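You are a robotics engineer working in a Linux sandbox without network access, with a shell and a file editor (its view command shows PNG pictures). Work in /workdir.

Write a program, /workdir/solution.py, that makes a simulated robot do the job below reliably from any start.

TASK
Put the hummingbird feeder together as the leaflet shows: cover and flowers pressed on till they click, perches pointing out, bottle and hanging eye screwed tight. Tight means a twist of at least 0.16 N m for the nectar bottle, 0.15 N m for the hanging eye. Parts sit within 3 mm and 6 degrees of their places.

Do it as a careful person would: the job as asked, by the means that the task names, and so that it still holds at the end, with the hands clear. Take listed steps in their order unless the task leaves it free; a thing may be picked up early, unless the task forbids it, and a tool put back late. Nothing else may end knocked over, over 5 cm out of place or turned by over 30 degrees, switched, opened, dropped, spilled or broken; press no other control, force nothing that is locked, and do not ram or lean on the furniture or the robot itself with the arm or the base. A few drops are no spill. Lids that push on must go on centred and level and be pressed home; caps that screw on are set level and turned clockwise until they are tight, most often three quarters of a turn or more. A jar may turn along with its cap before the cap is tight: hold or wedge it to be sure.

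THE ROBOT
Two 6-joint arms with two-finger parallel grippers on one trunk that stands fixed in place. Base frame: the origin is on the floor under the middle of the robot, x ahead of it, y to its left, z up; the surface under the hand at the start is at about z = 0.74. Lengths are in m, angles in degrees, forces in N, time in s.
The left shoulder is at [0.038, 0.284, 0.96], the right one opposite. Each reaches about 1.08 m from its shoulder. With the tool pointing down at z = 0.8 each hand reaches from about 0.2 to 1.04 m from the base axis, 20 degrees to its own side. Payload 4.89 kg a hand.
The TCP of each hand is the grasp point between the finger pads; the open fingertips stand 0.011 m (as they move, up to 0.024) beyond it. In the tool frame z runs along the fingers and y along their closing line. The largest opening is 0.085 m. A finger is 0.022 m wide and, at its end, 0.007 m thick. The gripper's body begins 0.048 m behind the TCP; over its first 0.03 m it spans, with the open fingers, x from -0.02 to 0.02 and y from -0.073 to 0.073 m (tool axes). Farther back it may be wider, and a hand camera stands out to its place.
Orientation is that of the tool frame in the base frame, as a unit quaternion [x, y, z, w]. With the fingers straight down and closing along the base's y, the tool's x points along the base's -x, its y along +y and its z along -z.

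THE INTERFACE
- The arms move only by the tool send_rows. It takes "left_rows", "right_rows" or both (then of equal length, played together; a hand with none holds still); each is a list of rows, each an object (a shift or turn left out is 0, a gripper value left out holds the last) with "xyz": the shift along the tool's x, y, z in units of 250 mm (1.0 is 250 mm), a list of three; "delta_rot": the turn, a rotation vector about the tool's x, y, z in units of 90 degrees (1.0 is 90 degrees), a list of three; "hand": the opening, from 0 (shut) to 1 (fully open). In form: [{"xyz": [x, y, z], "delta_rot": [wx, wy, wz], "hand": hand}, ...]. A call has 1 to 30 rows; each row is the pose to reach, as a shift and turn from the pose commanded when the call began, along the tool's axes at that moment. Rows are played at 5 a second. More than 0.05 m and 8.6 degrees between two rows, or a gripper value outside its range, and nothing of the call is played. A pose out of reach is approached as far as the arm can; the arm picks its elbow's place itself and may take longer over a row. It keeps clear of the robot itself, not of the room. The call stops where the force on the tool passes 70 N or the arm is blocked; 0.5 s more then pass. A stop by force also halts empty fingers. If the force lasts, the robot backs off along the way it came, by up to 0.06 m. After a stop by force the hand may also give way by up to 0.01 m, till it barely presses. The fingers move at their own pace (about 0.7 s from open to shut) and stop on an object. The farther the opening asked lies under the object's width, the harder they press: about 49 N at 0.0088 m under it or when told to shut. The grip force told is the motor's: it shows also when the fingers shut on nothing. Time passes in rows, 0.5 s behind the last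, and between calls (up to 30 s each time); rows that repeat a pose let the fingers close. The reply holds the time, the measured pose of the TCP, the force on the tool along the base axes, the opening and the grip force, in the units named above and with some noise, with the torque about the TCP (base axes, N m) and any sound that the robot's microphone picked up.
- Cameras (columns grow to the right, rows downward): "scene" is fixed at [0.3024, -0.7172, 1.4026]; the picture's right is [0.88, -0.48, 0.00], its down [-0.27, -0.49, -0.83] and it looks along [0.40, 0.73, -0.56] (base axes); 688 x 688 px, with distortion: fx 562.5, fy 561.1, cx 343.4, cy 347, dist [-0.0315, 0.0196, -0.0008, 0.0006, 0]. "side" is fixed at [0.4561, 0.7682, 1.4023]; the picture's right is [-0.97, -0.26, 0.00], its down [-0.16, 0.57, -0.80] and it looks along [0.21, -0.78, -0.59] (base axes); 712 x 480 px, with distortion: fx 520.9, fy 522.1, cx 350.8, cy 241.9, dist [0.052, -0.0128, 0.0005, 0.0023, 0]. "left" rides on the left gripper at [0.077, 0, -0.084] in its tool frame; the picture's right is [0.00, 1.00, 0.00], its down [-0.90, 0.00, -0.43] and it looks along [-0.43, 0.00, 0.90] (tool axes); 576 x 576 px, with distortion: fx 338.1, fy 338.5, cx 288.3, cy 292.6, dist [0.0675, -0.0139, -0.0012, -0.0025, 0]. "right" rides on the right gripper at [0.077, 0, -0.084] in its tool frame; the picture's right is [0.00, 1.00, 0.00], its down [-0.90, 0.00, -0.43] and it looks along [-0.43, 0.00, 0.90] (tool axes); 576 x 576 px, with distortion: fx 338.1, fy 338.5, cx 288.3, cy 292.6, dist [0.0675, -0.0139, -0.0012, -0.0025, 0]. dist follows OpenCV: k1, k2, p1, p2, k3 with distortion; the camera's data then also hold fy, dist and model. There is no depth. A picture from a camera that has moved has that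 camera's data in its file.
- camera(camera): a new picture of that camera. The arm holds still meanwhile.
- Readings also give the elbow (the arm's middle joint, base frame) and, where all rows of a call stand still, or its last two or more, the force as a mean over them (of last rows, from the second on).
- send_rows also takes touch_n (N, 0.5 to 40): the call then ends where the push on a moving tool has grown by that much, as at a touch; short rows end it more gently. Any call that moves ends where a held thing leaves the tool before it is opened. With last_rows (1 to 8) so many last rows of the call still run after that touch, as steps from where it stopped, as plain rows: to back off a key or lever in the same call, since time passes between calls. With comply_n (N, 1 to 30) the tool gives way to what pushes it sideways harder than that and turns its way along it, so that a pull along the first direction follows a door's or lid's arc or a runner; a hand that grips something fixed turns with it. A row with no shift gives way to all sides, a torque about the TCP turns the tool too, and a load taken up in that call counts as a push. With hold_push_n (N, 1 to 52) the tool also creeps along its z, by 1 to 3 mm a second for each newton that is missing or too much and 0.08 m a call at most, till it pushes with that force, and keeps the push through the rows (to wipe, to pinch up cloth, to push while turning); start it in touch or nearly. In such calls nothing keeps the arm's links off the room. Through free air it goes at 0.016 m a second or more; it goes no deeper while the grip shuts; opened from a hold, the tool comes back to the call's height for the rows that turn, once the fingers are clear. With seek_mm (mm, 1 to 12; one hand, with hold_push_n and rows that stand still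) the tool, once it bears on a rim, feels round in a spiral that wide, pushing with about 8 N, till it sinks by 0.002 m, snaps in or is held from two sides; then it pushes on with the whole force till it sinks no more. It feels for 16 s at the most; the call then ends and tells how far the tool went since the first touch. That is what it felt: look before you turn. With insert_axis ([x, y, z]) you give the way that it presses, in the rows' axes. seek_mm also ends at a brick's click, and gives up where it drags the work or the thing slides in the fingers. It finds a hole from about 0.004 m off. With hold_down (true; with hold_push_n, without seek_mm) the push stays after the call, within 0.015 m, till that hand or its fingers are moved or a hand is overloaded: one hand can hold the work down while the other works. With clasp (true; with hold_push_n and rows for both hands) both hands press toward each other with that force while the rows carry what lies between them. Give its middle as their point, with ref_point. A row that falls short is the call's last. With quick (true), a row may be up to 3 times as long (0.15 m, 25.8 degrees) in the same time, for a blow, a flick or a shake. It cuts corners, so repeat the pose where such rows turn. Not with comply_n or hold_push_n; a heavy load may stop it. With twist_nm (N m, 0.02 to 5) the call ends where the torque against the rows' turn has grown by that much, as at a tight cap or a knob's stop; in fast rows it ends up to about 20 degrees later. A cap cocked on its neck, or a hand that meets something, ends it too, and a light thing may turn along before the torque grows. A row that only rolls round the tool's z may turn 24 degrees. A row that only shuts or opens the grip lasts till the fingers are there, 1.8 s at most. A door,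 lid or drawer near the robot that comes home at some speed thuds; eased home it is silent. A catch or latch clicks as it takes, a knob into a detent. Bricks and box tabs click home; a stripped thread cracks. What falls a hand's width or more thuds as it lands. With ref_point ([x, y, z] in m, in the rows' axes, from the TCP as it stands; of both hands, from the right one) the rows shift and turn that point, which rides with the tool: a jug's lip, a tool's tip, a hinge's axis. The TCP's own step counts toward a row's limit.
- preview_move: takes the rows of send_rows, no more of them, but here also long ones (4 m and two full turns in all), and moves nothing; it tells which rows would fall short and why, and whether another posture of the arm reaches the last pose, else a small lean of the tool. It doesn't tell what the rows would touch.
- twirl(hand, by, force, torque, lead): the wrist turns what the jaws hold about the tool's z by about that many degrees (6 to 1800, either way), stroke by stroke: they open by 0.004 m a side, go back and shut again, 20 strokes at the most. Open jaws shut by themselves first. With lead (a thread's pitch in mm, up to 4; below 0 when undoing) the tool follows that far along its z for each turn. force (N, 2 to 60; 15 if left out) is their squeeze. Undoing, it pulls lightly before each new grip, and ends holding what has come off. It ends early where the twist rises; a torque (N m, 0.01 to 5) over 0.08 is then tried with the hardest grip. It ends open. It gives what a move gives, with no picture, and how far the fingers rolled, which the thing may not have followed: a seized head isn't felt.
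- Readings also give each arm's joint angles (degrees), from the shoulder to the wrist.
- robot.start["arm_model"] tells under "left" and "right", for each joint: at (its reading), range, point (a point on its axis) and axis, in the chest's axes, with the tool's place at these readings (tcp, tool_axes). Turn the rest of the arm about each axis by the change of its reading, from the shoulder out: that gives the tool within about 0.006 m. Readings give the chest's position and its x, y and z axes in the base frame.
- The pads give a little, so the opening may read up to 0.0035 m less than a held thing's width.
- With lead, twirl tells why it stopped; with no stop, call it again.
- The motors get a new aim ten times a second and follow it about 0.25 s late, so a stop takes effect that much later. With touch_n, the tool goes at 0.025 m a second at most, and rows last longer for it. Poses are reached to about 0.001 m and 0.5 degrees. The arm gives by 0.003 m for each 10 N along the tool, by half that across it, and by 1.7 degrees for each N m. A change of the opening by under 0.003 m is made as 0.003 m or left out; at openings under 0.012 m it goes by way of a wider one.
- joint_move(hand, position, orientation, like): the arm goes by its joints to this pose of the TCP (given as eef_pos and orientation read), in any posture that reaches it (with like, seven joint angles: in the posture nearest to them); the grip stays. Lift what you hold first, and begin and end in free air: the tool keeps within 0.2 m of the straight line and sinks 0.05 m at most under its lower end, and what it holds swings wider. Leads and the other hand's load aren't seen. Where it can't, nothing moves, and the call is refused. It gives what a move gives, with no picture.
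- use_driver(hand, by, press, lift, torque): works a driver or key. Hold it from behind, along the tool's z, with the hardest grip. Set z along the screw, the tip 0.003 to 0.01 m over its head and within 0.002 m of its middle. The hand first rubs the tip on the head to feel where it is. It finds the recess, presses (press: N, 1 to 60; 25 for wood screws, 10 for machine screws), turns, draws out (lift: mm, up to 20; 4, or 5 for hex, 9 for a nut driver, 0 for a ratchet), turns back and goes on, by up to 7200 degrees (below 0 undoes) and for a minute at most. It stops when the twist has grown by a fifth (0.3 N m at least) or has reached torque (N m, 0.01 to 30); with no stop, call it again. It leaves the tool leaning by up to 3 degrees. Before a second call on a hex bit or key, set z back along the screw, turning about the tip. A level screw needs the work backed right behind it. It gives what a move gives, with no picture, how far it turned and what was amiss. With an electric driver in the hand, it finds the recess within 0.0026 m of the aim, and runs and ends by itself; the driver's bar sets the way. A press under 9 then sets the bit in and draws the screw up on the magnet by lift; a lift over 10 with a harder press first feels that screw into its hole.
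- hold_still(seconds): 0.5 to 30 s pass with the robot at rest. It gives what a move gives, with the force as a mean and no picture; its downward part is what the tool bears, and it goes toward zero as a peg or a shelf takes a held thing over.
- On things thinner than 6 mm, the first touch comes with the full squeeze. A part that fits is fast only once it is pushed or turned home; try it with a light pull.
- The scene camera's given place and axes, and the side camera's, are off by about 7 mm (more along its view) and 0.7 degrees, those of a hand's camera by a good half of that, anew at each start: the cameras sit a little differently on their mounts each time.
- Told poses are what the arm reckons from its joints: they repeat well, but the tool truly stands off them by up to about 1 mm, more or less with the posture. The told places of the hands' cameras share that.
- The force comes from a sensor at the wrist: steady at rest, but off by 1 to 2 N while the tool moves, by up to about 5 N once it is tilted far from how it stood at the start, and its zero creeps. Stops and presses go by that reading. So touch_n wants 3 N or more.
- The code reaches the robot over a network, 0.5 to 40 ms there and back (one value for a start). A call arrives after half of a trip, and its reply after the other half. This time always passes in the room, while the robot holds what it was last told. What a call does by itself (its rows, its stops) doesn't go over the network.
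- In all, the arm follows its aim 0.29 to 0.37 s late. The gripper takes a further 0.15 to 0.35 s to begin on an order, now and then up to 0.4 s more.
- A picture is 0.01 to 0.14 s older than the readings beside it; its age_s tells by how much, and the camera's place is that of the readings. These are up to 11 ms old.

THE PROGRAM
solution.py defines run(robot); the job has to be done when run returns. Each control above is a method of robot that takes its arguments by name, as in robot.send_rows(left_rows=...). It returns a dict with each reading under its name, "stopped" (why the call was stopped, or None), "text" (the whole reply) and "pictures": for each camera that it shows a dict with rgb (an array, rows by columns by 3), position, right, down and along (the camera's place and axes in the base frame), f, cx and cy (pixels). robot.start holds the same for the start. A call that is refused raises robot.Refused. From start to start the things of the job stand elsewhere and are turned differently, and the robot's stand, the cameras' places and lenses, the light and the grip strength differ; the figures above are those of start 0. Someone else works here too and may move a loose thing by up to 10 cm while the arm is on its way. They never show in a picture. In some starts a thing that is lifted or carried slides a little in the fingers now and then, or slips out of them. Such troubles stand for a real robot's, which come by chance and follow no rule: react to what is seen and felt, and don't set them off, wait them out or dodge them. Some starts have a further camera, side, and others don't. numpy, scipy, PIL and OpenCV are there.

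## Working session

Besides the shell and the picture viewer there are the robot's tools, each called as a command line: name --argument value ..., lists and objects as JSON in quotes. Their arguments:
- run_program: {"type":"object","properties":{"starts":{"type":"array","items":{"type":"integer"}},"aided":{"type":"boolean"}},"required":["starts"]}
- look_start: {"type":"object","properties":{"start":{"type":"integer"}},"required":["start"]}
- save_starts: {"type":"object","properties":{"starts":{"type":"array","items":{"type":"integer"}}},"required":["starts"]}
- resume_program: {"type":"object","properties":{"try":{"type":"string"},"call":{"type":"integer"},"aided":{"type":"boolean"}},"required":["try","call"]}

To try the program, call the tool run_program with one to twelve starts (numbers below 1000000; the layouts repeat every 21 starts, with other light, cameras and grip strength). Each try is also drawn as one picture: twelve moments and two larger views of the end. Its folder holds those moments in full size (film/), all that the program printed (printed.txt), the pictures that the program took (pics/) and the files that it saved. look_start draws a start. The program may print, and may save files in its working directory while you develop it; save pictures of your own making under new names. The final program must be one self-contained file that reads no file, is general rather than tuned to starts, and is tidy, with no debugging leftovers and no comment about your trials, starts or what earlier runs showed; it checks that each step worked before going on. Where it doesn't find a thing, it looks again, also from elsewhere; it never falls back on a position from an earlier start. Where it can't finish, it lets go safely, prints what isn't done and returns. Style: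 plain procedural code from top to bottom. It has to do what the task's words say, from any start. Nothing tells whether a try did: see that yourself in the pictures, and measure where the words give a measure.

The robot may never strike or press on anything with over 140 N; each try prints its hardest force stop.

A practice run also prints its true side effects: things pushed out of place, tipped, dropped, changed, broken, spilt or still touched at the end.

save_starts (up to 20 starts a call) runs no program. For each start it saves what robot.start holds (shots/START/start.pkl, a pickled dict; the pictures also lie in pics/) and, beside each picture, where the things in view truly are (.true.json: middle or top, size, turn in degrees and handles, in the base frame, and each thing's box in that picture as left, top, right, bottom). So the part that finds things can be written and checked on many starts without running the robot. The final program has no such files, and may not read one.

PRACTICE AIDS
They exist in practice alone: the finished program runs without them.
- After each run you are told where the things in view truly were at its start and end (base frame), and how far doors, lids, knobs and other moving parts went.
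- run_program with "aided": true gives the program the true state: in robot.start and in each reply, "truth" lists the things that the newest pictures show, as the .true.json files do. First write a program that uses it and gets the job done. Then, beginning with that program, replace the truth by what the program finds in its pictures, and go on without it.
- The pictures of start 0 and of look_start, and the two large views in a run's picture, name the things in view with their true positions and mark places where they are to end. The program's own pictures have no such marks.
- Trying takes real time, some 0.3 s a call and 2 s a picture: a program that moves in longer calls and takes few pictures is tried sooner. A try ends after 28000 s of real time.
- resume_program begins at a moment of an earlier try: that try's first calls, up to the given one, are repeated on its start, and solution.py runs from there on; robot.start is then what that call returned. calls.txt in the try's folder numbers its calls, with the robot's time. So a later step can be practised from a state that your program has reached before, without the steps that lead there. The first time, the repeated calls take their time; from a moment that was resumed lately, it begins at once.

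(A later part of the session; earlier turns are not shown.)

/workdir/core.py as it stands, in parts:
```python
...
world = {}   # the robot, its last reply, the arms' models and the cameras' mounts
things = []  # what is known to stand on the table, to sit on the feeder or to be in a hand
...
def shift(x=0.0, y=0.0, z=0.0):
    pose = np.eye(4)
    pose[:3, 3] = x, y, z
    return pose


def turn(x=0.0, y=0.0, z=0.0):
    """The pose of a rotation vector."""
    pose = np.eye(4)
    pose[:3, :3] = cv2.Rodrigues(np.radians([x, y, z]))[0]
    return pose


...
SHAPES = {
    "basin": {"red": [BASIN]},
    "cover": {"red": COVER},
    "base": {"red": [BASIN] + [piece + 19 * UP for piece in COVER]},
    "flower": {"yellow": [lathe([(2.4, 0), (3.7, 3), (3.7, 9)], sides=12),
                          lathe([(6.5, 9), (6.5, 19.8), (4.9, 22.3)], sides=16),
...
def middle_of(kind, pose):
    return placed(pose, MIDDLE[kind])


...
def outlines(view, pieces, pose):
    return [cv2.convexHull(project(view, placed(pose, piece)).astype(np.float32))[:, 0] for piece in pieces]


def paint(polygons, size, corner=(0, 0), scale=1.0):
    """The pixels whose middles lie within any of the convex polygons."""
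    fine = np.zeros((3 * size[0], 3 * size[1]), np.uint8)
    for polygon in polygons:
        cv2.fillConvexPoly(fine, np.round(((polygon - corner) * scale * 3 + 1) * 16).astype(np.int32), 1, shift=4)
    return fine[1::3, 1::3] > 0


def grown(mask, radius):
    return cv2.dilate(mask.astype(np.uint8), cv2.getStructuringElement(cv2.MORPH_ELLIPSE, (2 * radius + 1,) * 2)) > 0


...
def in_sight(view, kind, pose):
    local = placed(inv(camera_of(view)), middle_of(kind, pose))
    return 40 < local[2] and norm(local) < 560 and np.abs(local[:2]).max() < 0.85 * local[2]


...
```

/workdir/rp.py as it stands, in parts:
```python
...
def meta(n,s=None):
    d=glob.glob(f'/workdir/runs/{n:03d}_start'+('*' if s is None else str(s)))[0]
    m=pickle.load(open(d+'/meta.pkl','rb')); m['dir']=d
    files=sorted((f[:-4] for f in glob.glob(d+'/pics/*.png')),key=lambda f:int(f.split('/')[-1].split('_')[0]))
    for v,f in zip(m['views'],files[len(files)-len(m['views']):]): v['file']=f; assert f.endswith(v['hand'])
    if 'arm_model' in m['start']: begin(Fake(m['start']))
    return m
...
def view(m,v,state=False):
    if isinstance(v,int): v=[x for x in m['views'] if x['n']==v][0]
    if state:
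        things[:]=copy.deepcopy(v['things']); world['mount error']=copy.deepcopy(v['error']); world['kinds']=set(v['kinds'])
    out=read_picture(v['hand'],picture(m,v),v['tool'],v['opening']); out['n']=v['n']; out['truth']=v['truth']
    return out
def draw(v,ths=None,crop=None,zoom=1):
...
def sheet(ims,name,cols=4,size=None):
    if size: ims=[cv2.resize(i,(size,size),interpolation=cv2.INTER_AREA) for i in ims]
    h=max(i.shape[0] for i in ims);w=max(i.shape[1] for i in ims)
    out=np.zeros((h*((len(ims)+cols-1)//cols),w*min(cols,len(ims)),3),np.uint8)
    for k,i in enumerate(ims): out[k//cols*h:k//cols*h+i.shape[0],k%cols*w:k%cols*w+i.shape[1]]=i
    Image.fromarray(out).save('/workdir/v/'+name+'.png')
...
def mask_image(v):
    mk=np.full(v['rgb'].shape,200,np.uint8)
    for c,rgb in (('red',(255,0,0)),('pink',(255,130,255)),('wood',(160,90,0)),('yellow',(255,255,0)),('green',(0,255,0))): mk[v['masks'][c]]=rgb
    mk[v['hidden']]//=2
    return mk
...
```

run_program --starts '[211,212,216,218,219,220,222,225,228,230,215,217]'

```text
start 211: the program ran to its end; ended at 911 s after 428 calls; force stops 0; side effects: none; picture: runs/060_start211/film.png
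truly, at the start (base frame, m): nectar basin middle [0.874, -0.023, 0.754], turned -148.0 degrees; perch middle [0.752, 0.177, 0.754], turned -101.0 degrees; perch middle [0.719, 0.085, 0.754], turned 73.0 degrees; perch middle [0.696, 0.31, 0.754], turned 70.0 degrees; perch middle [0.723, 0.394, 0.754], turned -18.0 degrees; ant moat middle [0.929, -0.337, 0.748], turned 45.0 degrees; feeder cover middle [0.909, 0.185, 0.754], turned 25.0 degrees; feeding flower middle [0.813, -0.21, 0.751], turned 52.0 degrees; feeding flower middle [0.588, -0.19, 0.751], turned 48.0 degrees; feeding flower middle [0.992, -0.071, 0.751], turned 20.0 degrees; feeding flower middle [0.819, -0.276, 0.751], turned -98.0 degrees; nectar bottle middle [0.71, -0.035, 0.768], turned -119.0 degrees; hanging eye middle [0.847, -0.151, 0.747], turned 68.0 degrees; flower holder middle [0.755, -0.215, 0.747], turned -90.0 degrees
truly, at the end (base frame, m): nectar basin middle [0.558, 0.15, 0.754], turned -117.0 degrees; perch middle [0.505, 0.221, 0.772], turned 127.0 degrees; perch middle [0.629, 0.203, 0.772], turned 37.0 degrees; perch middle [0.487, 0.096, 0.772], turned -143.0 degrees; perch middle [0.612, 0.079, 0.772], turned -53.0 degrees; ant moat middle [0.558, 0.15, 0.892], turned 94.0 degrees; feeder cover middle [0.558, 0.15, 0.773], turned 37.0 degrees; feeding flower middle [0.523, 0.122, 0.775], turned 79.0 degrees; feeding flower middle [0.594, 0.177, 0.775], turned 82.0 degrees; feeding flower middle [0.531, 0.185, 0.775], turned -146.0 degrees; feeding flower middle [0.586, 0.114, 0.775], turned -61.0 degrees; nectar bottle middle [0.558, 0.15, 0.834], turned -106.0 degrees; hanging eye middle [0.558, 0.15, 0.91], turned 144.0 degrees
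The bottle is tight, with 0.27 N m after 2.0 turns.
The eye is tight, with 0.26 N m after 4.0 turns.
The feeder is put together.

start 212: the program ran to its end; ended at 901 s after 437 calls; force stops 0; side effects: none; picture: runs/060_start212/film.png
truly, at the start (base frame, m): nectar basin middle [0.878, -0.037, 0.754], turned -88.0 degrees; perch middle [0.591, 0.003, 0.754], turned -26.0 degrees; perch middle [0.808, 0.291, 0.754], turned -175.0 degrees; perch middle [0.553, 0.25, 0.754], turned -68.0 degrees; perch middle [0.614, 0.131, 0.754], turned -71.0 degrees; ant moat middle [0.877, -0.417, 0.748], turned -170.0 degrees; feeder cover middle [0.831, 0.155, 0.754], turned -79.0 degrees; feeding flower middle [0.829, -0.253, 0.751], turned -64.0 degrees; feeding flower middle [0.782, 0.031, 0.751], turned -56.0 degrees; feeding flower middle [0.696, 0.039, 0.751], turned -143.0 degrees; feeding flower middle [0.774, -0.444, 0.751], turned 145.0 degrees; nectar bottle middle [0.999, -0.17, 0.768], turned -5.0 degrees; hanging eye middle [0.839, -0.172, 0.747], turned 81.0 degrees; flower holder middle [0.755, -0.265, 0.747], turned -90.0 degrees
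truly, at the end (base frame, m): nectar basin middle [0.562, -0.171, 0.754], turned -84.0 degrees; perch middle [0.618, -0.241, 0.772], turned -51.0 degrees; perch middle [0.507, -0.102, 0.772], turned 129.0 degrees; perch middle [0.632, -0.116, 0.772], turned 39.0 degrees; perch middle [0.493, -0.227, 0.772], turned -141.0 degrees; ant moat middle [0.562, -0.171, 0.892], turned -147.0 degrees; feeder cover middle [0.562, -0.171, 0.773], turned -141.0 degrees; feeding flower middle [0.59, -0.206, 0.775], turned -49.0 degrees; feeding flower middle [0.598, -0.143, 0.775], turned -63.0 degrees; feeding flower middle [0.534, -0.136, 0.775], turned -148.0 degrees; feeding flower middle [0.527, -0.199, 0.775], turned -176.0 degrees; nectar bottle middle [0.562, -0.171, 0.834], turned 92.0 degrees; hanging eye middle [0.562, -0.171, 0.91], turned 120.0 degrees
The bottle is tight, with 0.28 N m after 2.0 turns.
The eye is tight, with 0.26 N m after 4.0 turns.
The feeder is put together.

start 216: the program ran to its end; ended at 868 s after 441 calls; force stops 0; side effects: none; picture: runs/060_start216/film.png
truly, at the start (base frame, m): nectar basin middle [0.849, -0.067, 0.754], turned 102.0 degrees; perch middle [0.635, -0.056, 0.754], turned -14.0 degrees; perch middle [0.991, -0.009, 0.754], turned -98.0 degrees; perch middle [0.944, 0.12, 0.754], turned -29.0 degrees; perch middle [0.728, 0.218, 0.754], turned 22.0 degrees; ant moat middle [0.632, -0.306, 0.748], turned 174.0 degrees; feeder cover middle [0.874, 0.364, 0.754], turned 69.0 degrees; feeding flower middle [0.958, -0.399, 0.751], turned 176.0 degrees; feeding flower middle [0.956, -0.114, 0.751], turned 99.0 degrees; feeding flower middle [0.633, -0.141, 0.751], turned -13.0 degrees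; feeding flower middle [0.698, -0.033, 0.751], turned 110.0 degrees; nectar bottle middle [0.842, 0.069, 0.768], turned -81.0 degrees; hanging eye middle [0.86, -0.441, 0.747], turned -65.0 degrees; flower holder middle [0.755, -0.265, 0.747], turned -90.0 degrees
truly, at the end (base frame, m): nectar basin middle [0.59, 0.113, 0.754], turned 120.0 degrees; perch middle [0.674, 0.085, 0.772], turned -18.0 degrees; perch middle [0.505, 0.141, 0.772], turned 162.0 degrees; perch middle [0.617, 0.198, 0.772], turned 72.0 degrees; perch middle [0.562, 0.029, 0.772], turned -108.0 degrees; ant moat middle [0.59, 0.114, 0.892], turned -161.0 degrees; feeder cover middle [0.59, 0.113, 0.773], turned 72.0 degrees; feeding flower middle [0.632, 0.099, 0.775], turned -147.0 degrees; feeding flower middle [0.604, 0.156, 0.775], turned 114.0 degrees; feeding flower middle [0.547, 0.127, 0.775], turned -6.0 degrees; feeding flower middle [0.575, 0.07, 0.775], turned 114.0 degrees; nectar bottle middle [0.59, 0.113, 0.834], turned 141.0 degrees; hanging eye middle [0.59, 0.113, 0.91], turned 143.0 degrees
The bottle is tight, with 0.27 N m after 2.0 turns.
The eye is tight, with 0.27 N m after 4.0 turns.
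The feeder is put together.

start 218: the program ran to its end; ended at 898 s after 464 calls; force stops 0; side effects: none; picture: runs/060_start218/film.png
truly, at the start (base frame, m): nectar basin middle [0.95, -0.055, 0.754], turned -112.0 degrees; perch middle [0.779, -0.017, 0.754], turned -156.0 degrees; perch middle [0.701, 0.002, 0.754], turned -172.0 degrees; perch middle [0.847, 0.064, 0.754], turned 10.0 degrees; perch middle [0.715, 0.122, 0.754], turned 9.0 degrees; ant moat middle [0.893, -0.283, 0.748], turned -89.0 degrees; feeder cover middle [0.872, 0.23, 0.754], turned -157.0 degrees; feeding flower middle [0.689, -0.358, 0.751], turned 68.0 degrees; feeding flower middle [0.88, -0.214, 0.751], turned -130.0 degrees; feeding flower middle [0.839, -0.419, 0.751], turned -38.0 degrees; feeding flower middle [0.976, -0.359, 0.751], turned -138.0 degrees; nectar bottle middle [0.956, -0.197, 0.778], turned -42.0 degrees; hanging eye middle [0.716, -0.093, 0.747], turned -91.0 degrees; flower holder middle [0.805, -0.265, 0.747], turned -90.0 degrees
truly, at the end (base frame, m): nectar basin middle [0.559, 0.202, 0.754], turned -12.0 degrees; perch middle [0.473, 0.181, 0.772], turned -166.0 degrees; perch middle [0.58, 0.116, 0.772], turned -76.0 degrees; perch middle [0.538, 0.288, 0.772], turned 104.0 degrees; perch middle [0.646, 0.223, 0.772], turned 14.0 degrees; ant moat middle [0.559, 0.202, 0.892], turned -49.0 degrees; feeder cover middle [0.559, 0.202, 0.773], turned -166.0 degrees; feeding flower middle [0.516, 0.191, 0.775], turned 118.0 degrees; feeding flower middle [0.549, 0.246, 0.775], turned -86.0 degrees; feeding flower middle [0.603, 0.213, 0.775], turned 14.0 degrees; feeding flower middle [0.57, 0.158, 0.775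], turned -72.0 degrees; nectar bottle middle [0.559, 0.202, 0.834], turned -84.0 degrees; hanging eye middle [0.559, 0.202, 0.91], turned 153.0 degrees
The bottle is tight, with 0.27 N m after 2.0 turns.
The eye is tight, with 0.26 N m after 4.0 turns.
The feeder is put together.

start 219: the program ran to its end; ended at 994 s after 510 calls; force stops 0; side effects: none; picture: runs/060_start219/film.png
truly, at the start (base frame, m): nectar basin middle [0.906, -0.054, 0.754], turned 151.0 degrees; perch middle [0.691, -0.022, 0.754], turned -18.0 degrees; perch middle [0.614, 0.142, 0.754], turned 78.0 degrees; perch middle [0.604, 0.243, 0.754], turned -35.0 degrees; perch middle [0.955, 0.325, 0.754], turned -77.0 degrees; ant moat middle [0.848, -0.211, 0.748], turned 77.0 degrees; feeder cover middle [0.861, 0.141, 0.754], turned -87.0 degrees; feeding flower middle [0.86, -0.281, 0.751], turned -162.0 degrees; feeding flower middle [0.622, -0.057, 0.751], turned -153.0 degrees; feeding flower middle [0.763, -0.015, 0.751], turned 145.0 degrees; feeding flower middle [0.897, -0.426, 0.751], turned 140.0 degrees; nectar bottle middle [0.7, -0.202, 0.768], turned -36.0 degrees; hanging eye middle [0.717, -0.459, 0.747], turned 17.0 degrees; flower holder middle [0.778, -0.267, 0.747], turned -90.0 degrees
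truly, at the end (base frame, m): nectar basin middle [0.733, 0.101, 0.754], turned -132.0 degrees; perch middle [0.798, 0.039, 0.772], turned -43.0 degrees; perch middle [0.669, 0.162, 0.772], turned 137.0 degrees; perch middle [0.672, 0.036, 0.772], turned -133.0 degrees; perch middle [0.795, 0.165, 0.772], turned 47.0 degrees; ant moat middle [0.733, 0.101, 0.892], turned 109.0 degrees; feeder cover middle [0.733, 0.101, 0.773], turned -133.0 degrees; feeding flower middle [0.701, 0.132, 0.775], turned -123.0 degrees; feeding flower middle [0.764, 0.133, 0.775], turned -126.0 degrees; feeding flower middle [0.702, 0.068, 0.775], turned 160.0 degrees; feeding flower middle [0.766, 0.07, 0.775], turned -171.0 degrees; nectar bottle middle [0.733, 0.101, 0.834], turned 82.0 degrees; hanging eye middle [0.733, 0.101, 0.91], turned 138.0 degrees
The bottle is tight, with 0.26 N m after 2.0 turns.
The eye is tight, with 0.26 N m after 4.0 turns.
The feeder is put together.

start 220: the program ran to its end; ended at 891 s after 438 calls; force stops 0; side effects: none; picture: runs/060_start220/film.png
truly, at the start (base frame, m): nectar basin middle [0.764, 0.047, 0.754], turned 39.0 degrees; perch middle [0.612, 0.122, 0.754], turned 166.0 degrees; perch middle [0.641, 0.243, 0.754], turned -161.0 degrees; perch middle [0.614, 0.346, 0.754], turned -133.0 degrees; perch middle [0.73, 0.49, 0.754], turned 28.0 degrees; ant moat middle [0.918, -0.236, 0.748], turned 40.0 degrees; feeder cover middle [0.885, 0.284, 0.754], turned -38.0 degrees; feeding flower middle [0.67, -0.223, 0.751], turned 101.0 degrees; feeding flower middle [0.691, -0.103, 0.751], turned -70.0 degrees; feeding flower middle [0.84, -0.086, 0.751], turned 46.0 degrees; feeding flower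 middle [0.884, -0.001, 0.751], turned 151.0 degrees; nectar bottle middle [0.784, -0.337, 0.768], turned -133.0 degrees; hanging eye middle [0.96, 0.123, 0.747], turned 131.0 degrees; flower holder middle [0.755, -0.165, 0.747], turned -90.0 degrees
truly, at the end (base frame, m): nectar basin middle [0.562, -0.032, 0.754], turned 42.0 degrees; perch middle [0.518, 0.045, 0.772], turned 119.0 degrees; perch middle [0.484, -0.076, 0.772], turned -151.0 degrees; perch middle [0.64, 0.011, 0.772], turned 29.0 degrees; perch middle [0.606, -0.11, 0.773], turned -61.0 degrees; ant moat middle [0.562, -0.033, 0.892], turned 76.0 degrees; feeder cover middle [0.562, -0.032, 0.773], turned -61.0 degrees; feeding flower middle [0.54, 0.007, 0.775], turned 116.0 degrees; feeding flower middle [0.601, -0.01, 0.775], turned -56.0 degrees; feeding flower middle [0.584, -0.071, 0.775], turned 72.0 degrees; feeding flower middle [0.523, -0.054, 0.775], turned 127.0 degrees; nectar bottle middle [0.562, -0.032, 0.834], turned -112.0 degrees; hanging eye middle [0.562, -0.032, 0.91], turned 142.0 degrees
The bottle is tight, with 0.27 N m after 2.0 turns.
The eye is tight, with 0.27 N m after 4.0 turns.
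The feeder is put together.

start 222: the program ran to its end; ended at 919 s after 470 calls; force stops 0; side effects: none; picture: runs/060_start222/film.png
truly, at the start (base frame, m): nectar basin middle [0.791, -0.021, 0.754], turned 97.0 degrees; perch middle [0.565, 0.049, 0.754], turned -45.0 degrees; perch middle [0.748, 0.271, 0.754], turned -31.0 degrees; perch middle [0.762, 0.391, 0.754], turned -69.0 degrees; perch middle [0.631, 0.322, 0.754], turned 21.0 degrees; ant moat middle [0.96, 0.0, 0.748], turned -169.0 degrees; feeder cover middle [0.91, 0.202, 0.754], turned -61.0 degrees; feeding flower middle [0.674, -0.349, 0.751], turned -157.0 degrees; feeding flower middle [0.69, -0.152, 0.751], turned 80.0 degrees; feeding flower middle [0.79, -0.339, 0.751], turned 155.0 degrees; feeding flower middle [0.595, -0.232, 0.751], turned -137.0 degrees; nectar bottle middle [0.939, -0.236, 0.768], turned -18.0 degrees; hanging eye middle [0.844, -0.148, 0.747], turned -135.0 degrees; flower holder middle [0.755, -0.215, 0.747], turned -90.0 degrees
truly, at the end (base frame, m): nectar basin middle [0.754, 0.028, 0.754], turned 104.0 degrees; perch middle [0.829, -0.02, 0.772], turned -33.0 degrees; perch middle [0.802, 0.103, 0.772], turned 57.0 degrees; perch middle [0.679, 0.077, 0.772], turned 147.0 degrees; perch middle [0.705, -0.046, 0.772], turned -123.0 degrees; ant moat middle [0.753, 0.028, 0.892], turned 84.0 degrees; feeder cover middle [0.754, 0.028, 0.773], turned -33.0 degrees; feeding flower middle [0.792, 0.004, 0.775], turned -130.0 degrees; feeding flower middle [0.729, -0.01, 0.775], turned 98.0 degrees; feeding flower middle [0.716, 0.053, 0.775], turned -175.0 degrees; feeding flower middle [0.778, 0.066, 0.775],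 turned -118.0 degrees; nectar bottle middle [0.754, 0.028, 0.834], turned -100.0 degrees; hanging eye middle [0.754, 0.028, 0.91], turned 138.0 degrees
The bottle is tight, with 0.28 N m after 2.0 turns.
The eye is tight, with 0.26 N m after 4.0 turns.
The feeder is put together.

start 225: the program ran to its end; ended at 837 s after 434 calls; force stops 0; side effects: none; picture: runs/060_start225/film.png
truly, at the start (base frame, m): nectar basin middle [0.909, 0.002, 0.754], turned 178.0 degrees; perch middle [0.777, -0.086, 0.754], turned 103.0 degrees; perch middle [0.776, 0.401, 0.754], turned 67.0 degrees; perch middle [0.602, 0.19, 0.754], turned -113.0 degrees; perch middle [0.632, 0.103, 0.754], turned -6.0 degrees; ant moat middle [0.975, -0.375, 0.748], turned 99.0 degrees; feeder cover middle [0.889, 0.261, 0.754], turned -104.0 degrees; feeding flower middle [0.784, -0.006, 0.751], turned -15.0 degrees; feeding flower middle [0.776, 0.056, 0.751], turned -12.0 degrees; feeding flower middle [0.683, -0.038, 0.751], turned 175.0 degrees; feeding flower middle [0.728, -0.009, 0.751], turned -8.0 degrees; nectar bottle middle [0.897, -0.219, 0.772], turned 113.0 degrees; hanging eye middle [0.83, -0.21, 0.747], turned -75.0 degrees; flower holder middle [0.755, -0.265, 0.747], turned -90.0 degrees; bottle holder middle [0.969, -0.238, 0.753], turned -90.0 degrees
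truly, at the end (base frame, m): nectar basin middle [0.561, -0.145, 0.754], turned -138.0 degrees; perch middle [0.575, -0.057, 0.772], turned 81.0 degrees; perch middle [0.548, -0.233, 0.772], turned -99.0 degrees; perch middle [0.473, -0.133, 0.772], turned 171.0 degrees; perch middle [0.649, -0.158, 0.772], turned -9.0 degrees; ant moat middle [0.561, -0.146, 0.892], turned 131.0 degrees; feeder cover middle [0.561, -0.145, 0.773], turned -99.0 degrees; feeding flower middle [0.517, -0.139, 0.775], turned -9.0 degrees; feeding flower middle [0.554, -0.19, 0.775], turned -36.0 degrees; feeding flower middle [0.568, -0.101, 0.775], turned -180.0 degrees; feeding flower middle [0.606, -0.152, 0.775], turned -24.0 degrees; nectar bottle middle [0.561, -0.145, 0.834], turned -102.0 degrees; hanging eye middle [0.561, -0.145, 0.91], turned 116.0 degrees
The bottle is tight, with 0.26 N m after 2.0 turns.
The eye is tight, with 0.29 N m after 4.0 turns.
The feeder is put together.

start 228: the program ran to its end; ended at 937 s after 440 calls; force stops 0; side effects: none; picture: runs/060_start228/film.png
truly, at the start (base frame, m): nectar basin middle [0.801, 0.063, 0.754], turned -83.0 degrees; perch middle [0.916, 0.428, 0.754], turned 34.0 degrees; perch middle [0.644, 0.139, 0.754], turned 11.0 degrees; perch middle [0.683, 0.328, 0.754], turned 178.0 degrees; perch middle [0.84, 0.382, 0.754], turned -73.0 degrees; ant moat middle [0.662, 0.008, 0.748], turned 118.0 degrees; feeder cover middle [0.913, 0.25, 0.754], turned -82.0 degrees; feeding flower middle [0.933, -0.283, 0.751], turned -143.0 degrees; feeding flower middle [0.989, -0.249, 0.751], turned -70.0 degrees; feeding flower middle [0.861, -0.118, 0.751], turned 21.0 degrees; feeding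 flower middle [0.867, -0.05, 0.751], turned -102.0 degrees; nectar bottle middle [0.973, -0.024, 0.768], turned -7.0 degrees; hanging eye middle [0.645, -0.152, 0.747], turned 141.0 degrees; flower holder middle [0.755, -0.165, 0.747], turned -90.0 degrees; bottle holder middle [0.94, -0.11, 0.753], turned -90.0 degrees
truly, at the end (base frame, m): nectar basin middle [0.783, 0.123, 0.754], turned -78.0 degrees; perch middle [0.865, 0.158, 0.772], turned 23.0 degrees; perch middle [0.818, 0.041, 0.772], turned -67.0 degrees; perch middle [0.748, 0.205, 0.772], turned 113.0 degrees; perch middle [0.701, 0.087, 0.772], turned -157.0 degrees; ant moat middle [0.783, 0.123, 0.892], turned 124.0 degrees; feeder cover middle [0.783, 0.123, 0.773], turned -67.0 degrees; feeding flower middle [0.765, 0.164, 0.775], turned -119.0 degrees; feeding flower middle [0.824, 0.141, 0.775], turned -48.0 degrees; feeding flower middle [0.742, 0.105, 0.775], turned 39.0 degrees; feeding flower middle [0.801, 0.082, 0.775], turned -89.0 degrees; nectar bottle middle [0.783, 0.123, 0.834], turned -119.0 degrees; hanging eye middle [0.783, 0.123, 0.91], turned 148.0 degrees
The bottle is tight, with 0.26 N m after 2.0 turns.
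The eye is tight, with 0.27 N m after 4.0 turns.
The feeder is put together.

start 230: the program ran to its end; ended at 155 s after 97 calls; force stops 0; side effects: none; picture: runs/060_start230/film.png
truly, at the start (base frame, m): nectar basin middle [0.86, -0.096, 0.754], turned -88.0 degrees; perch middle [0.696, -0.092, 0.754], turned -42.0 degrees; perch middle [0.887, 0.339, 0.754], turned 151.0 degrees; perch middle [0.768, 0.279, 0.754], turned 48.0 degrees; perch middle [0.768, 0.39, 0.754], turned 170.0 degrees; ant moat middle [0.996, -0.062, 0.748], turned -74.0 degrees; feeder cover middle [0.9, 0.115, 0.754], turned -92.0 degrees; feeding flower middle [0.79, -0.279, 0.751], turned 78.0 degrees; feeding flower middle [0.773, -0.457, 0.751], turned 162.0 degrees; feeding flower middle [1.035, -0.131, 0.751], turned -55.0 degrees; feeding flower middle [0.762, -0.053, 0.751], turned -46.0 degrees; nectar bottle middle [0.631, -0.269, 0.768], turned 11.0 degrees; hanging eye middle [0.962, -0.365, 0.747], turned 54.0 degrees; flower holder middle [0.705, -0.255, 0.747], turned -86.0 degrees
truly, at the end (base frame, m): nectar basin middle [0.86, -0.096, 0.754], turned -88.0 degrees; perch middle [0.696, -0.092, 0.754], turned -42.0 degrees; perch middle [0.887, 0.339, 0.754], turned 151.0 degrees; perch middle [0.768, 0.279, 0.754], turned 48.0 degrees; perch middle [0.768, 0.39, 0.754], turned 170.0 degrees; ant moat middle [0.996, -0.062, 0.748], turned -74.0 degrees; feeder cover middle [0.9, 0.115, 0.754], turned -92.0 degrees; feeding flower middle [0.79, -0.279, 0.751], turned 78.0 degrees; feeding flower middle [0.773, -0.457, 0.751], turned 162.0 degrees; feeding flower middle [1.035, -0.131, 0.751], turned -55.0 degrees;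 feeding flower middle [0.762, -0.053, 0.751], turned -46.0 degrees; nectar bottle middle [0.631, -0.269, 0.768], turned 11.0 degrees; hanging eye middle [0.962, -0.365, 0.747], turned 54.0 degrees
Stopped: no bottle is to be seen.
Not mounted: cover, flower, flower, flower, flower, perch, perch, perch, perch, bottle, moat, eye.

start 215: the program ran to its end; ended at 942 s after 466 calls; force stops 0; side effects: none; picture: runs/060_start215/film.png
truly, at the start (base frame, m): nectar basin middle [0.959, -0.031, 0.754], turned 5.0 degrees; perch middle [0.771, 0.006, 0.754], turned 175.0 degrees; perch middle [0.767, 0.33, 0.754], turned -6.0 degrees; perch middle [0.649, 0.13, 0.754], turned -133.0 degrees; perch middle [0.865, 0.367, 0.754], turned -63.0 degrees; ant moat middle [0.847, -0.246, 0.748], turned 105.0 degrees; feeder cover middle [0.882, 0.179, 0.754], turned 107.0 degrees; feeding flower middle [0.861, -0.031, 0.751], turned 111.0 degrees; feeding flower middle [0.955, -0.247, 0.751], turned 16.0 degrees; feeding flower middle [0.802, -0.082, 0.751], turned -142.0 degrees; feeding flower middle [0.628, -0.148, 0.751], turned 16.0 degrees; nectar bottle middle [0.787, -0.445, 0.768], turned 97.0 degrees; hanging eye middle [0.92, -0.312, 0.747], turned 178.0 degrees; flower holder middle [0.73, -0.233, 0.747], turned -77.0 degrees
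truly, at the end (base frame, m): nectar basin middle [0.559, -0.008, 0.754], turned -2.0 degrees; perch middle [0.554, 0.081, 0.772], turned 94.0 degrees; perch middle [0.648, -0.002, 0.772], turned 4.0 degrees; perch middle [0.565, -0.096, 0.772], turned -86.0 degrees; perch middle [0.471, -0.013, 0.772], turned -176.0 degrees; ant moat middle [0.559, -0.008, 0.892], turned 137.0 degrees; feeder cover middle [0.559, -0.008, 0.773], turned 94.0 degrees; feeding flower middle [0.514, -0.01, 0.775], turned 136.0 degrees; feeding flower middle [0.604, -0.005, 0.775], turned 50.0 degrees; feeding flower middle [0.556, 0.037, 0.775], turned -124.0 degrees; feeding flower middle [0.562, -0.052, 0.775], turned 18.0 degrees; nectar bottle middle [0.559, -0.008, 0.834], turned 22.0 degrees; hanging eye middle [0.559, -0.008, 0.91], turned -51.0 degrees
The bottle is tight, with 0.26 N m after 2.0 turns.
The eye is tight, with 0.28 N m after 4.0 turns.
The feeder is put together.

start 217: the program ran to its end; ended at 896 s after 454 calls; force stops 0; side effects: none; picture: runs/060_start217/film.png
truly, at the start (base frame, m): nectar basin middle [0.767, -0.068, 0.754], turned -143.0 degrees; perch middle [0.651, 0.21, 0.754], turned 31.0 degrees; perch middle [0.717, 0.124, 0.754], turned -101.0 degrees; perch middle [0.704, 0.354, 0.754], turned 75.0 degrees; perch middle [0.976, 0.383, 0.754], turned 96.0 degrees; ant moat middle [0.882, -0.373, 0.748], turned -76.0 degrees; feeder cover middle [0.914, 0.168, 0.754], turned 102.0 degrees; feeding flower middle [1.008, 0.015, 0.751], turned 149.0 degrees; feeding flower middle [0.617, -0.037, 0.751], turned 12.0 degrees; feeding flower middle [0.601, -0.399, 0.751], turned 98.0 degrees; feeding flower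 middle [0.819, -0.302, 0.751], turned 1.0 degrees; nectar bottle middle [1.01, -0.061, 0.768], turned -138.0 degrees; hanging eye middle [0.969, -0.352, 0.747], turned 155.0 degrees; flower holder middle [0.755, -0.265, 0.747], turned -90.0 degrees
truly, at the end (base frame, m): nectar basin middle [0.563, -0.187, 0.754], turned -148.0 degrees; perch middle [0.635, -0.136, 0.772], turned 35.0 degrees; perch middle [0.49, -0.238, 0.772], turned -145.0 degrees; perch middle [0.614, -0.26, 0.772], turned -55.0 degrees; perch middle [0.511, -0.114, 0.772], turned 125.0 degrees; ant moat middle [0.563, -0.186, 0.892], turned -44.0 degrees; feeder cover middle [0.563, -0.187, 0.773], turned 35.0 degrees; feeding flower middle [0.589, -0.224, 0.775], turned 137.0 degrees; feeding flower middle [0.599, -0.161, 0.775], turned 17.0 degrees; feeding flower middle [0.526, -0.213, 0.775], turned 137.0 degrees; feeding flower middle [0.537, -0.15, 0.775], turned 24.0 degrees; nectar bottle middle [0.563, -0.187, 0.834], turned 132.0 degrees; hanging eye middle [0.563, -0.187, 0.91], turned 116.0 degrees
The bottle is tight, with 0.28 N m after 2.0 turns.
The eye is tight, with 0.27 N m after 4.0 turns.
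The feeder is put together.
```

```bash
cd /workdir && cat runs/060_start230/trace.txt | cut -c1-170 | grep -i -e bottle -e survey -e calibrate | head -30; python - <<'E'
from rp import *
m=meta(60,230)
ims=[]
for v in m['views']:
    if 'survey' in v['stack'] and v['hand']=='right':
        w=view(m,v,True)
        if in_sight(w,'bottle',shift(631,-269,720)):
            print(v['n'],w['masks']['pink'].sum()); 
            if len(ims)<8: ims+=[draw(w),mask_image(w)]
sheet(ims,'a',4,440)
E
```

```text
[0|0s] survey
[18|25s] /survey -> #8 
[18|25s] calibrate right
[30|43s] /calibrate -> None [-2.9 -1.5  5.6] [-0.24, -0.45, -0.21]
[30|43s] calibrate left
[43|67s] /calibrate -> None [-0.7 -4.5  8.5] [-0.11, 0.22, 0.19]
[43|67s] add <bottle holder [ 940.9 -211.   753. ] z[-0.0, -0.0, 1.0]> -> True 0.95
[43|67s] survey 0
[60|96s] /survey -> #8 
[60|96s] survey 50
[78|124s] /survey -> #8 
[78|124s] survey -50
[96|151s] /survey -> #8 
12 2893
18 2771
54 1815
60 2608
72 1649
78 4315
90 2775
96 1875
```

View /workdir/v/a.png

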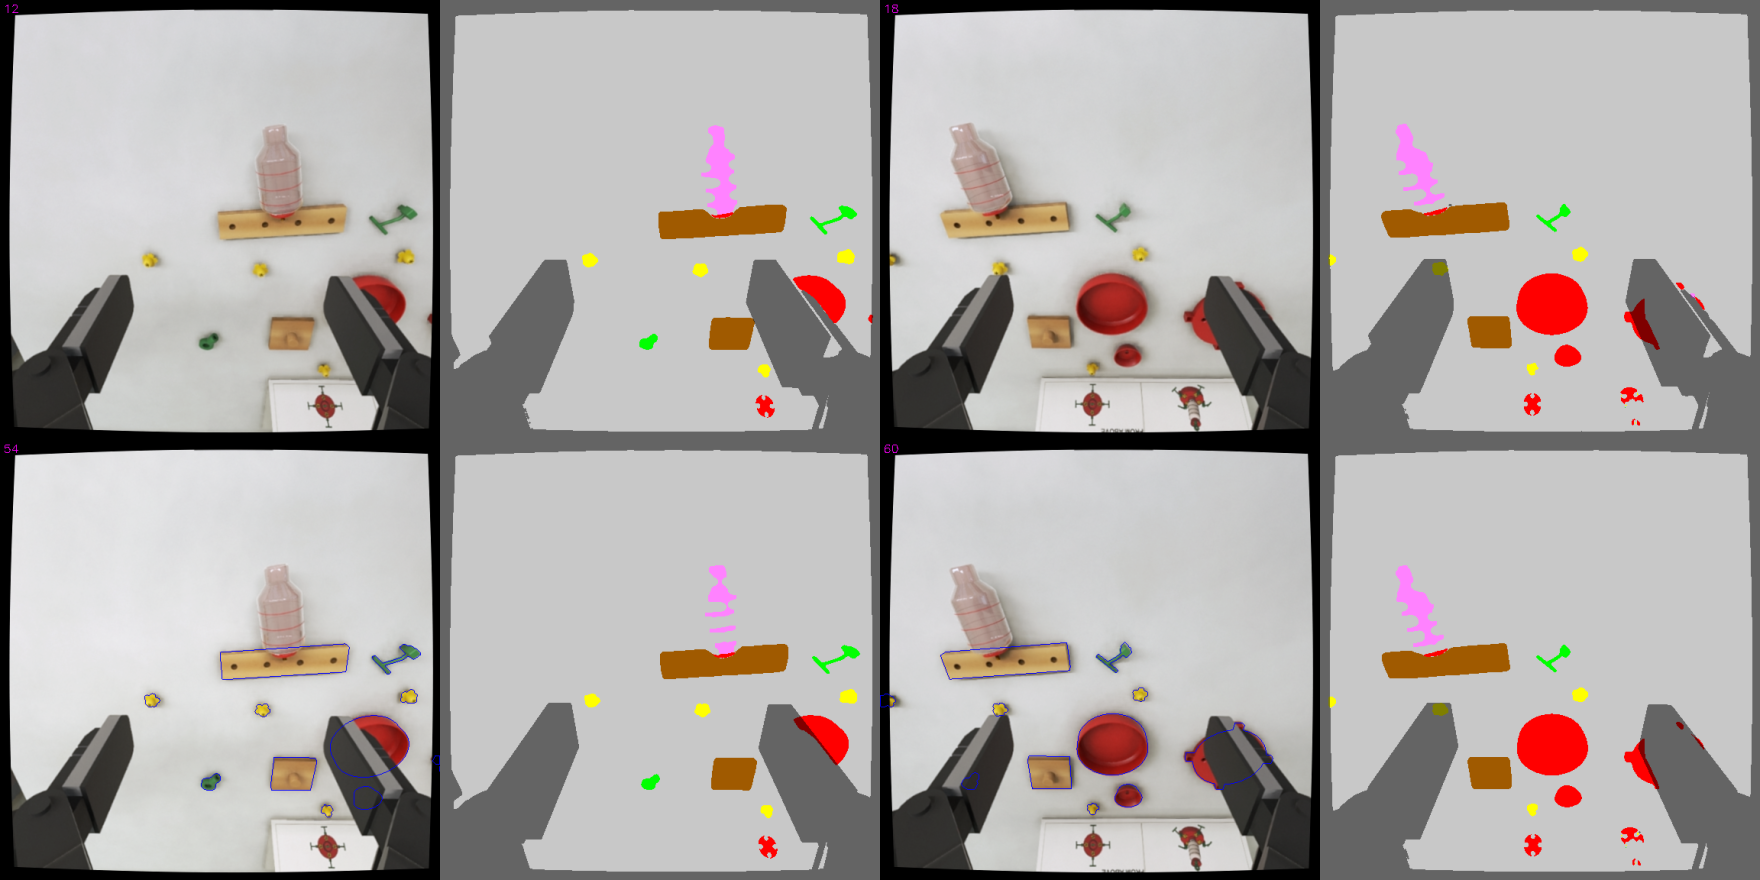

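```bash
cd /workdir && cat > r6.py <<'E'
from rp import *
import sys
np.set_printoptions(precision=3,suppress=True,linewidth=200)
data=[]
for d in sorted(glob.glob('runs/0[346]0_start*')+glob.glob('runs/029_start*')):
    n,s=int(d[5:8]),int(d.split('start')[1])
    try: m=meta(n,s)
    except Exception as e: continue
    if s==230:
        pose=turn(z=11)@turn(y=90); pose=shift(*(np.array([631,-269,768])-middle_of('bottle',pose)))@pose
        ref=[v for v in m['views'] if v['n']==54][0]
    else:
        refs=[v for v in m['views'] if v['n']>43 and any(t['kind']=='bottle' for t in v['things'])]
        if not refs: continue
        ref=refs[0]; pose=[t for t in ref['things'] if t['kind']=='bottle'][0]['pose']
    world['mount error']=copy.deepcopy(ref['error']); things[:]=copy.deepcopy(ref['things'])
    vs=[v for v in m['views'] if v['n']<=19]
    ws=[view(m,v) for v in vs]
    ws=[w for w in ws if in_sight(w,'bottle',pose)]
    R=[];W=[];RB=[];WB=[];cov=[]
    for w in ws:
        r,g,b=np.moveaxis(cv2.GaussianBlur(w['rgb'],(0,0),0.7),2,0)
        rosy,warm=(r-g)/(r+12),(g-b)/(r+12)
        ins=paint(outlines(w,SHAPES['bottle']['pink'],pose),r.shape)
        core_=~grown(~ins,3)&~w['hidden']&~w['masks']['red']
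        band=grown(ins,16)&~grown(ins,5)&~w['covered']
        R+=[rosy[core_]];W+=[warm[core_]];RB+=[rosy[band]];WB+=[warm[band]]
        if core_.sum()>500: cov.append(w['masks']['pink'][core_].mean())
    R,W,RB,WB=map(np.concatenate,(R,W,RB,WB))
    print(s,'cov',np.round(np.mean(cov),2),'rosy',np.percentile(R,[10,50]),'warm',np.percentile(W,[50,90]),'ratio',np.percentile(W/np.maximum(R,.01),[50,90]).round(2),'| bg rosy',np.percentile(RB,[50,95]),'warm',np.percentile(WB,[50,95]))
    data.append((n,s,pose,[v['n'] for v in vs],ref['n']))
pickle.dump(data,open('r6.pkl','wb'))
E
python r6.py | sed 's/\[ */[/g; s/  */ /g; s/0\./\./g'
```

```text
10 cov .98 rosy [.088 .136] warm [-.003 .012] ratio [-.02 .12] | bg rosy [. .012] warm [.004 .016]
11 cov .96 rosy [.082 .117] warm [-.001 .012] ratio [-. .12] | bg rosy [-.002 .008] warm [.005 .029]
13 cov .98 rosy [.082 .113] warm [.009 .021] ratio [.07 .21] | bg rosy [-.007 .005] warm [.005 .029]
15 cov .92 rosy [.088 .125] warm [.004 .022] ratio [.03 .2 ] | bg rosy [-.001 .016] warm [.006 .052]
2 cov .98 rosy [.066 .111] warm [-.012 .002] ratio [-.1 .02] | bg rosy [.006 .026] warm [.001 .021]
4 cov .89 rosy [.07 .117] warm [.015 .032] ratio [.12 .3 ] | bg rosy [.004 .041] warm [.009 .063]
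5 cov .76 rosy [.088 .147] warm [.029 .042] ratio [.19 .36] | bg rosy [.004 .023] warm [.009 .058]
6 cov .97 rosy [.071 .115] warm [.003 .017] ratio [.02 .17] | bg rosy [-. .039] warm [.005 .025]
7 cov .97 rosy [.079 .116] warm [.003 .02 ] ratio [.02 .15] | bg rosy [.009 .053] warm [.005 .044]
8 cov .92 rosy [.091 .143] warm [.016 .036] ratio [.1 .27] | bg rosy [.008 .047] warm [.013 .041]
11 cov .97 rosy [.082 .117] warm [-.001 .012] ratio [-.01 .12] | bg rosy [-.002 .008] warm [.005 .029]
12 cov .79 rosy [.088 .126] warm [.026 .038] ratio [.2 .38] | bg rosy [. .016] warm [.008 .052]
14 cov .96 rosy [.085 .124] warm [.021 .03 ] ratio [.16 .26] | bg rosy [.001 .011] warm [.003 .024]
16 cov .9 rosy [.076 .133] warm [.011 .03 ] ratio [.08 .26] | bg rosy [.006 .064] warm [.004 .051]
17 cov .96 rosy [.084 .125] warm [-.004 .01 ] ratio [-.03 .11] | bg rosy [.001 .011] warm [.003 .029]
18 cov .96 rosy [.093 .133] warm [.015 .027] ratio [.1 .25] | bg rosy [.006 .022] warm [.006 .032]
19 cov .92 rosy [.089 .138] warm [.013 .03 ] ratio [.09 .25] | bg rosy [.003 .025] warm [.007 .039]
20 cov .97 rosy [.069 .127] warm [-.001 .008] ratio [-.01 .07] | bg rosy [.004 .019] warm [.002 .019]
25 cov .8 rosy [.071 .134] warm [.023 .041] ratio [.16 .38] | bg rosy [.004 .046] warm [.02 .071]
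28 cov .84 rosy [.083 .129] warm [.027 .044] ratio [.2 .34] | bg rosy [.011 .055] warm [.007 .071]
31 cov .87 rosy [.088 .137] warm [.027 .039] ratio [.19 .31] | bg rosy [.006 .021] warm [.017 .04 ]
34 cov .99 rosy [.085 .123] warm [.005 .014] ratio [.04 .13] | bg rosy [-.003 .005] warm [.003 .02 ]
39 cov .99 rosy [.081 .12 ] warm [-.002 .008] ratio [-.02 .09] | bg rosy [.004 .017] warm [.005 .015]
41 cov .83 rosy [.064 .101] warm [.024 .036] ratio [.22 .35] | bg rosy [.002 .023] warm [. .038]
42 cov .97 rosy [.087 .127] warm [. .015] ratio [. .15] | bg rosy [-. .016] warm [.005 .037]
43 cov .95 rosy [.065 .119] warm [.005 .02 ] ratio [.04 .17] | bg rosy [.015 .039] warm [.01 .043]
44 cov .97 rosy [.072 .114] warm [.002 .015] ratio [.01 .16] | bg rosy [.006 .025] warm [.002 .029]
45 cov .95 rosy [.084 .123] warm [.015 .025] ratio [.12 .23] | bg rosy [.001 .023] warm [-. .028]
48 cov .98 rosy [.075 .117] warm [-.006 .009] ratio [-.04 .08] | bg rosy [-. .032] warm [.003 .018]
50 cov .94 rosy [.072 .124] warm [.009 .031] ratio [.07 .24] | bg rosy [.012 .056] warm [.021 .047]
51 cov .79 rosy [.099 .136] warm [.021 .209] ratio [.15 .92] | bg rosy [.004 .065] warm [.011 .062]
52 cov .96 rosy [.076 .12 ] warm [.006 .022] ratio [.05 .21] | bg rosy [.002 .014] warm [.007 .019]
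54 cov .94 rosy [.076 .116] warm [.011 .024] ratio [.08 .24] | bg rosy [.004 .025] warm [.014 .053]
211 cov .89 rosy [.074 .111] warm [.016 .028] ratio [.14 .29] | bg rosy [.003 .014] warm [.001 .019]
212 cov .95 rosy [.1 .148] warm [.013 .028] ratio [.08 .25] | bg rosy [.006 .032] warm [.003 .037]
215 cov .96 rosy [.07 .119] warm [.006 .02 ] ratio [.05 .19] | bg rosy [.001 .011] warm [.006 .026]
216 cov .96 rosy [.077 .134] warm [.01 .024] ratio [.07 .2 ] | bg rosy [.001 .035] warm [.007 .043]
217 cov .97 rosy [.078 .121] warm [.003 .019] ratio [.02 .15] | bg rosy [.008 .053] warm [.003 .055]
218 cov .73 rosy [.087 .154] warm [.035 .058] ratio [.21 .57] | bg rosy [.012 .055] warm [.025 .068]
219 cov .58 rosy [.062 .101] warm [.026 .044] ratio [.24 .44] | bg rosy [. .027] warm [.004 .064]
220 cov .93 rosy [.071 .108] warm [.01 .025] ratio [.08 .25] | bg rosy [.002 .012] warm [.006 .025]
222 cov .97 rosy [.087 .128] warm [.008 .021] ratio [.05 .2 ] | bg rosy [.001 .019] warm [.004 .041]
225 cov .9 rosy [.099 .136] warm [.016 .032] ratio [.11 .26] | bg rosy [.001 .019] warm [.015 .056]
228 cov .98 rosy [.092 .136] warm [.006 .017] ratio [.04 .16] | bg rosy [.005 .021] warm [.006 .026]
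230 cov .52 rosy [.089 .127] warm [.041 .051] ratio [.3 .48] | bg rosy [.003 .02 ] warm [.001 .051]
```

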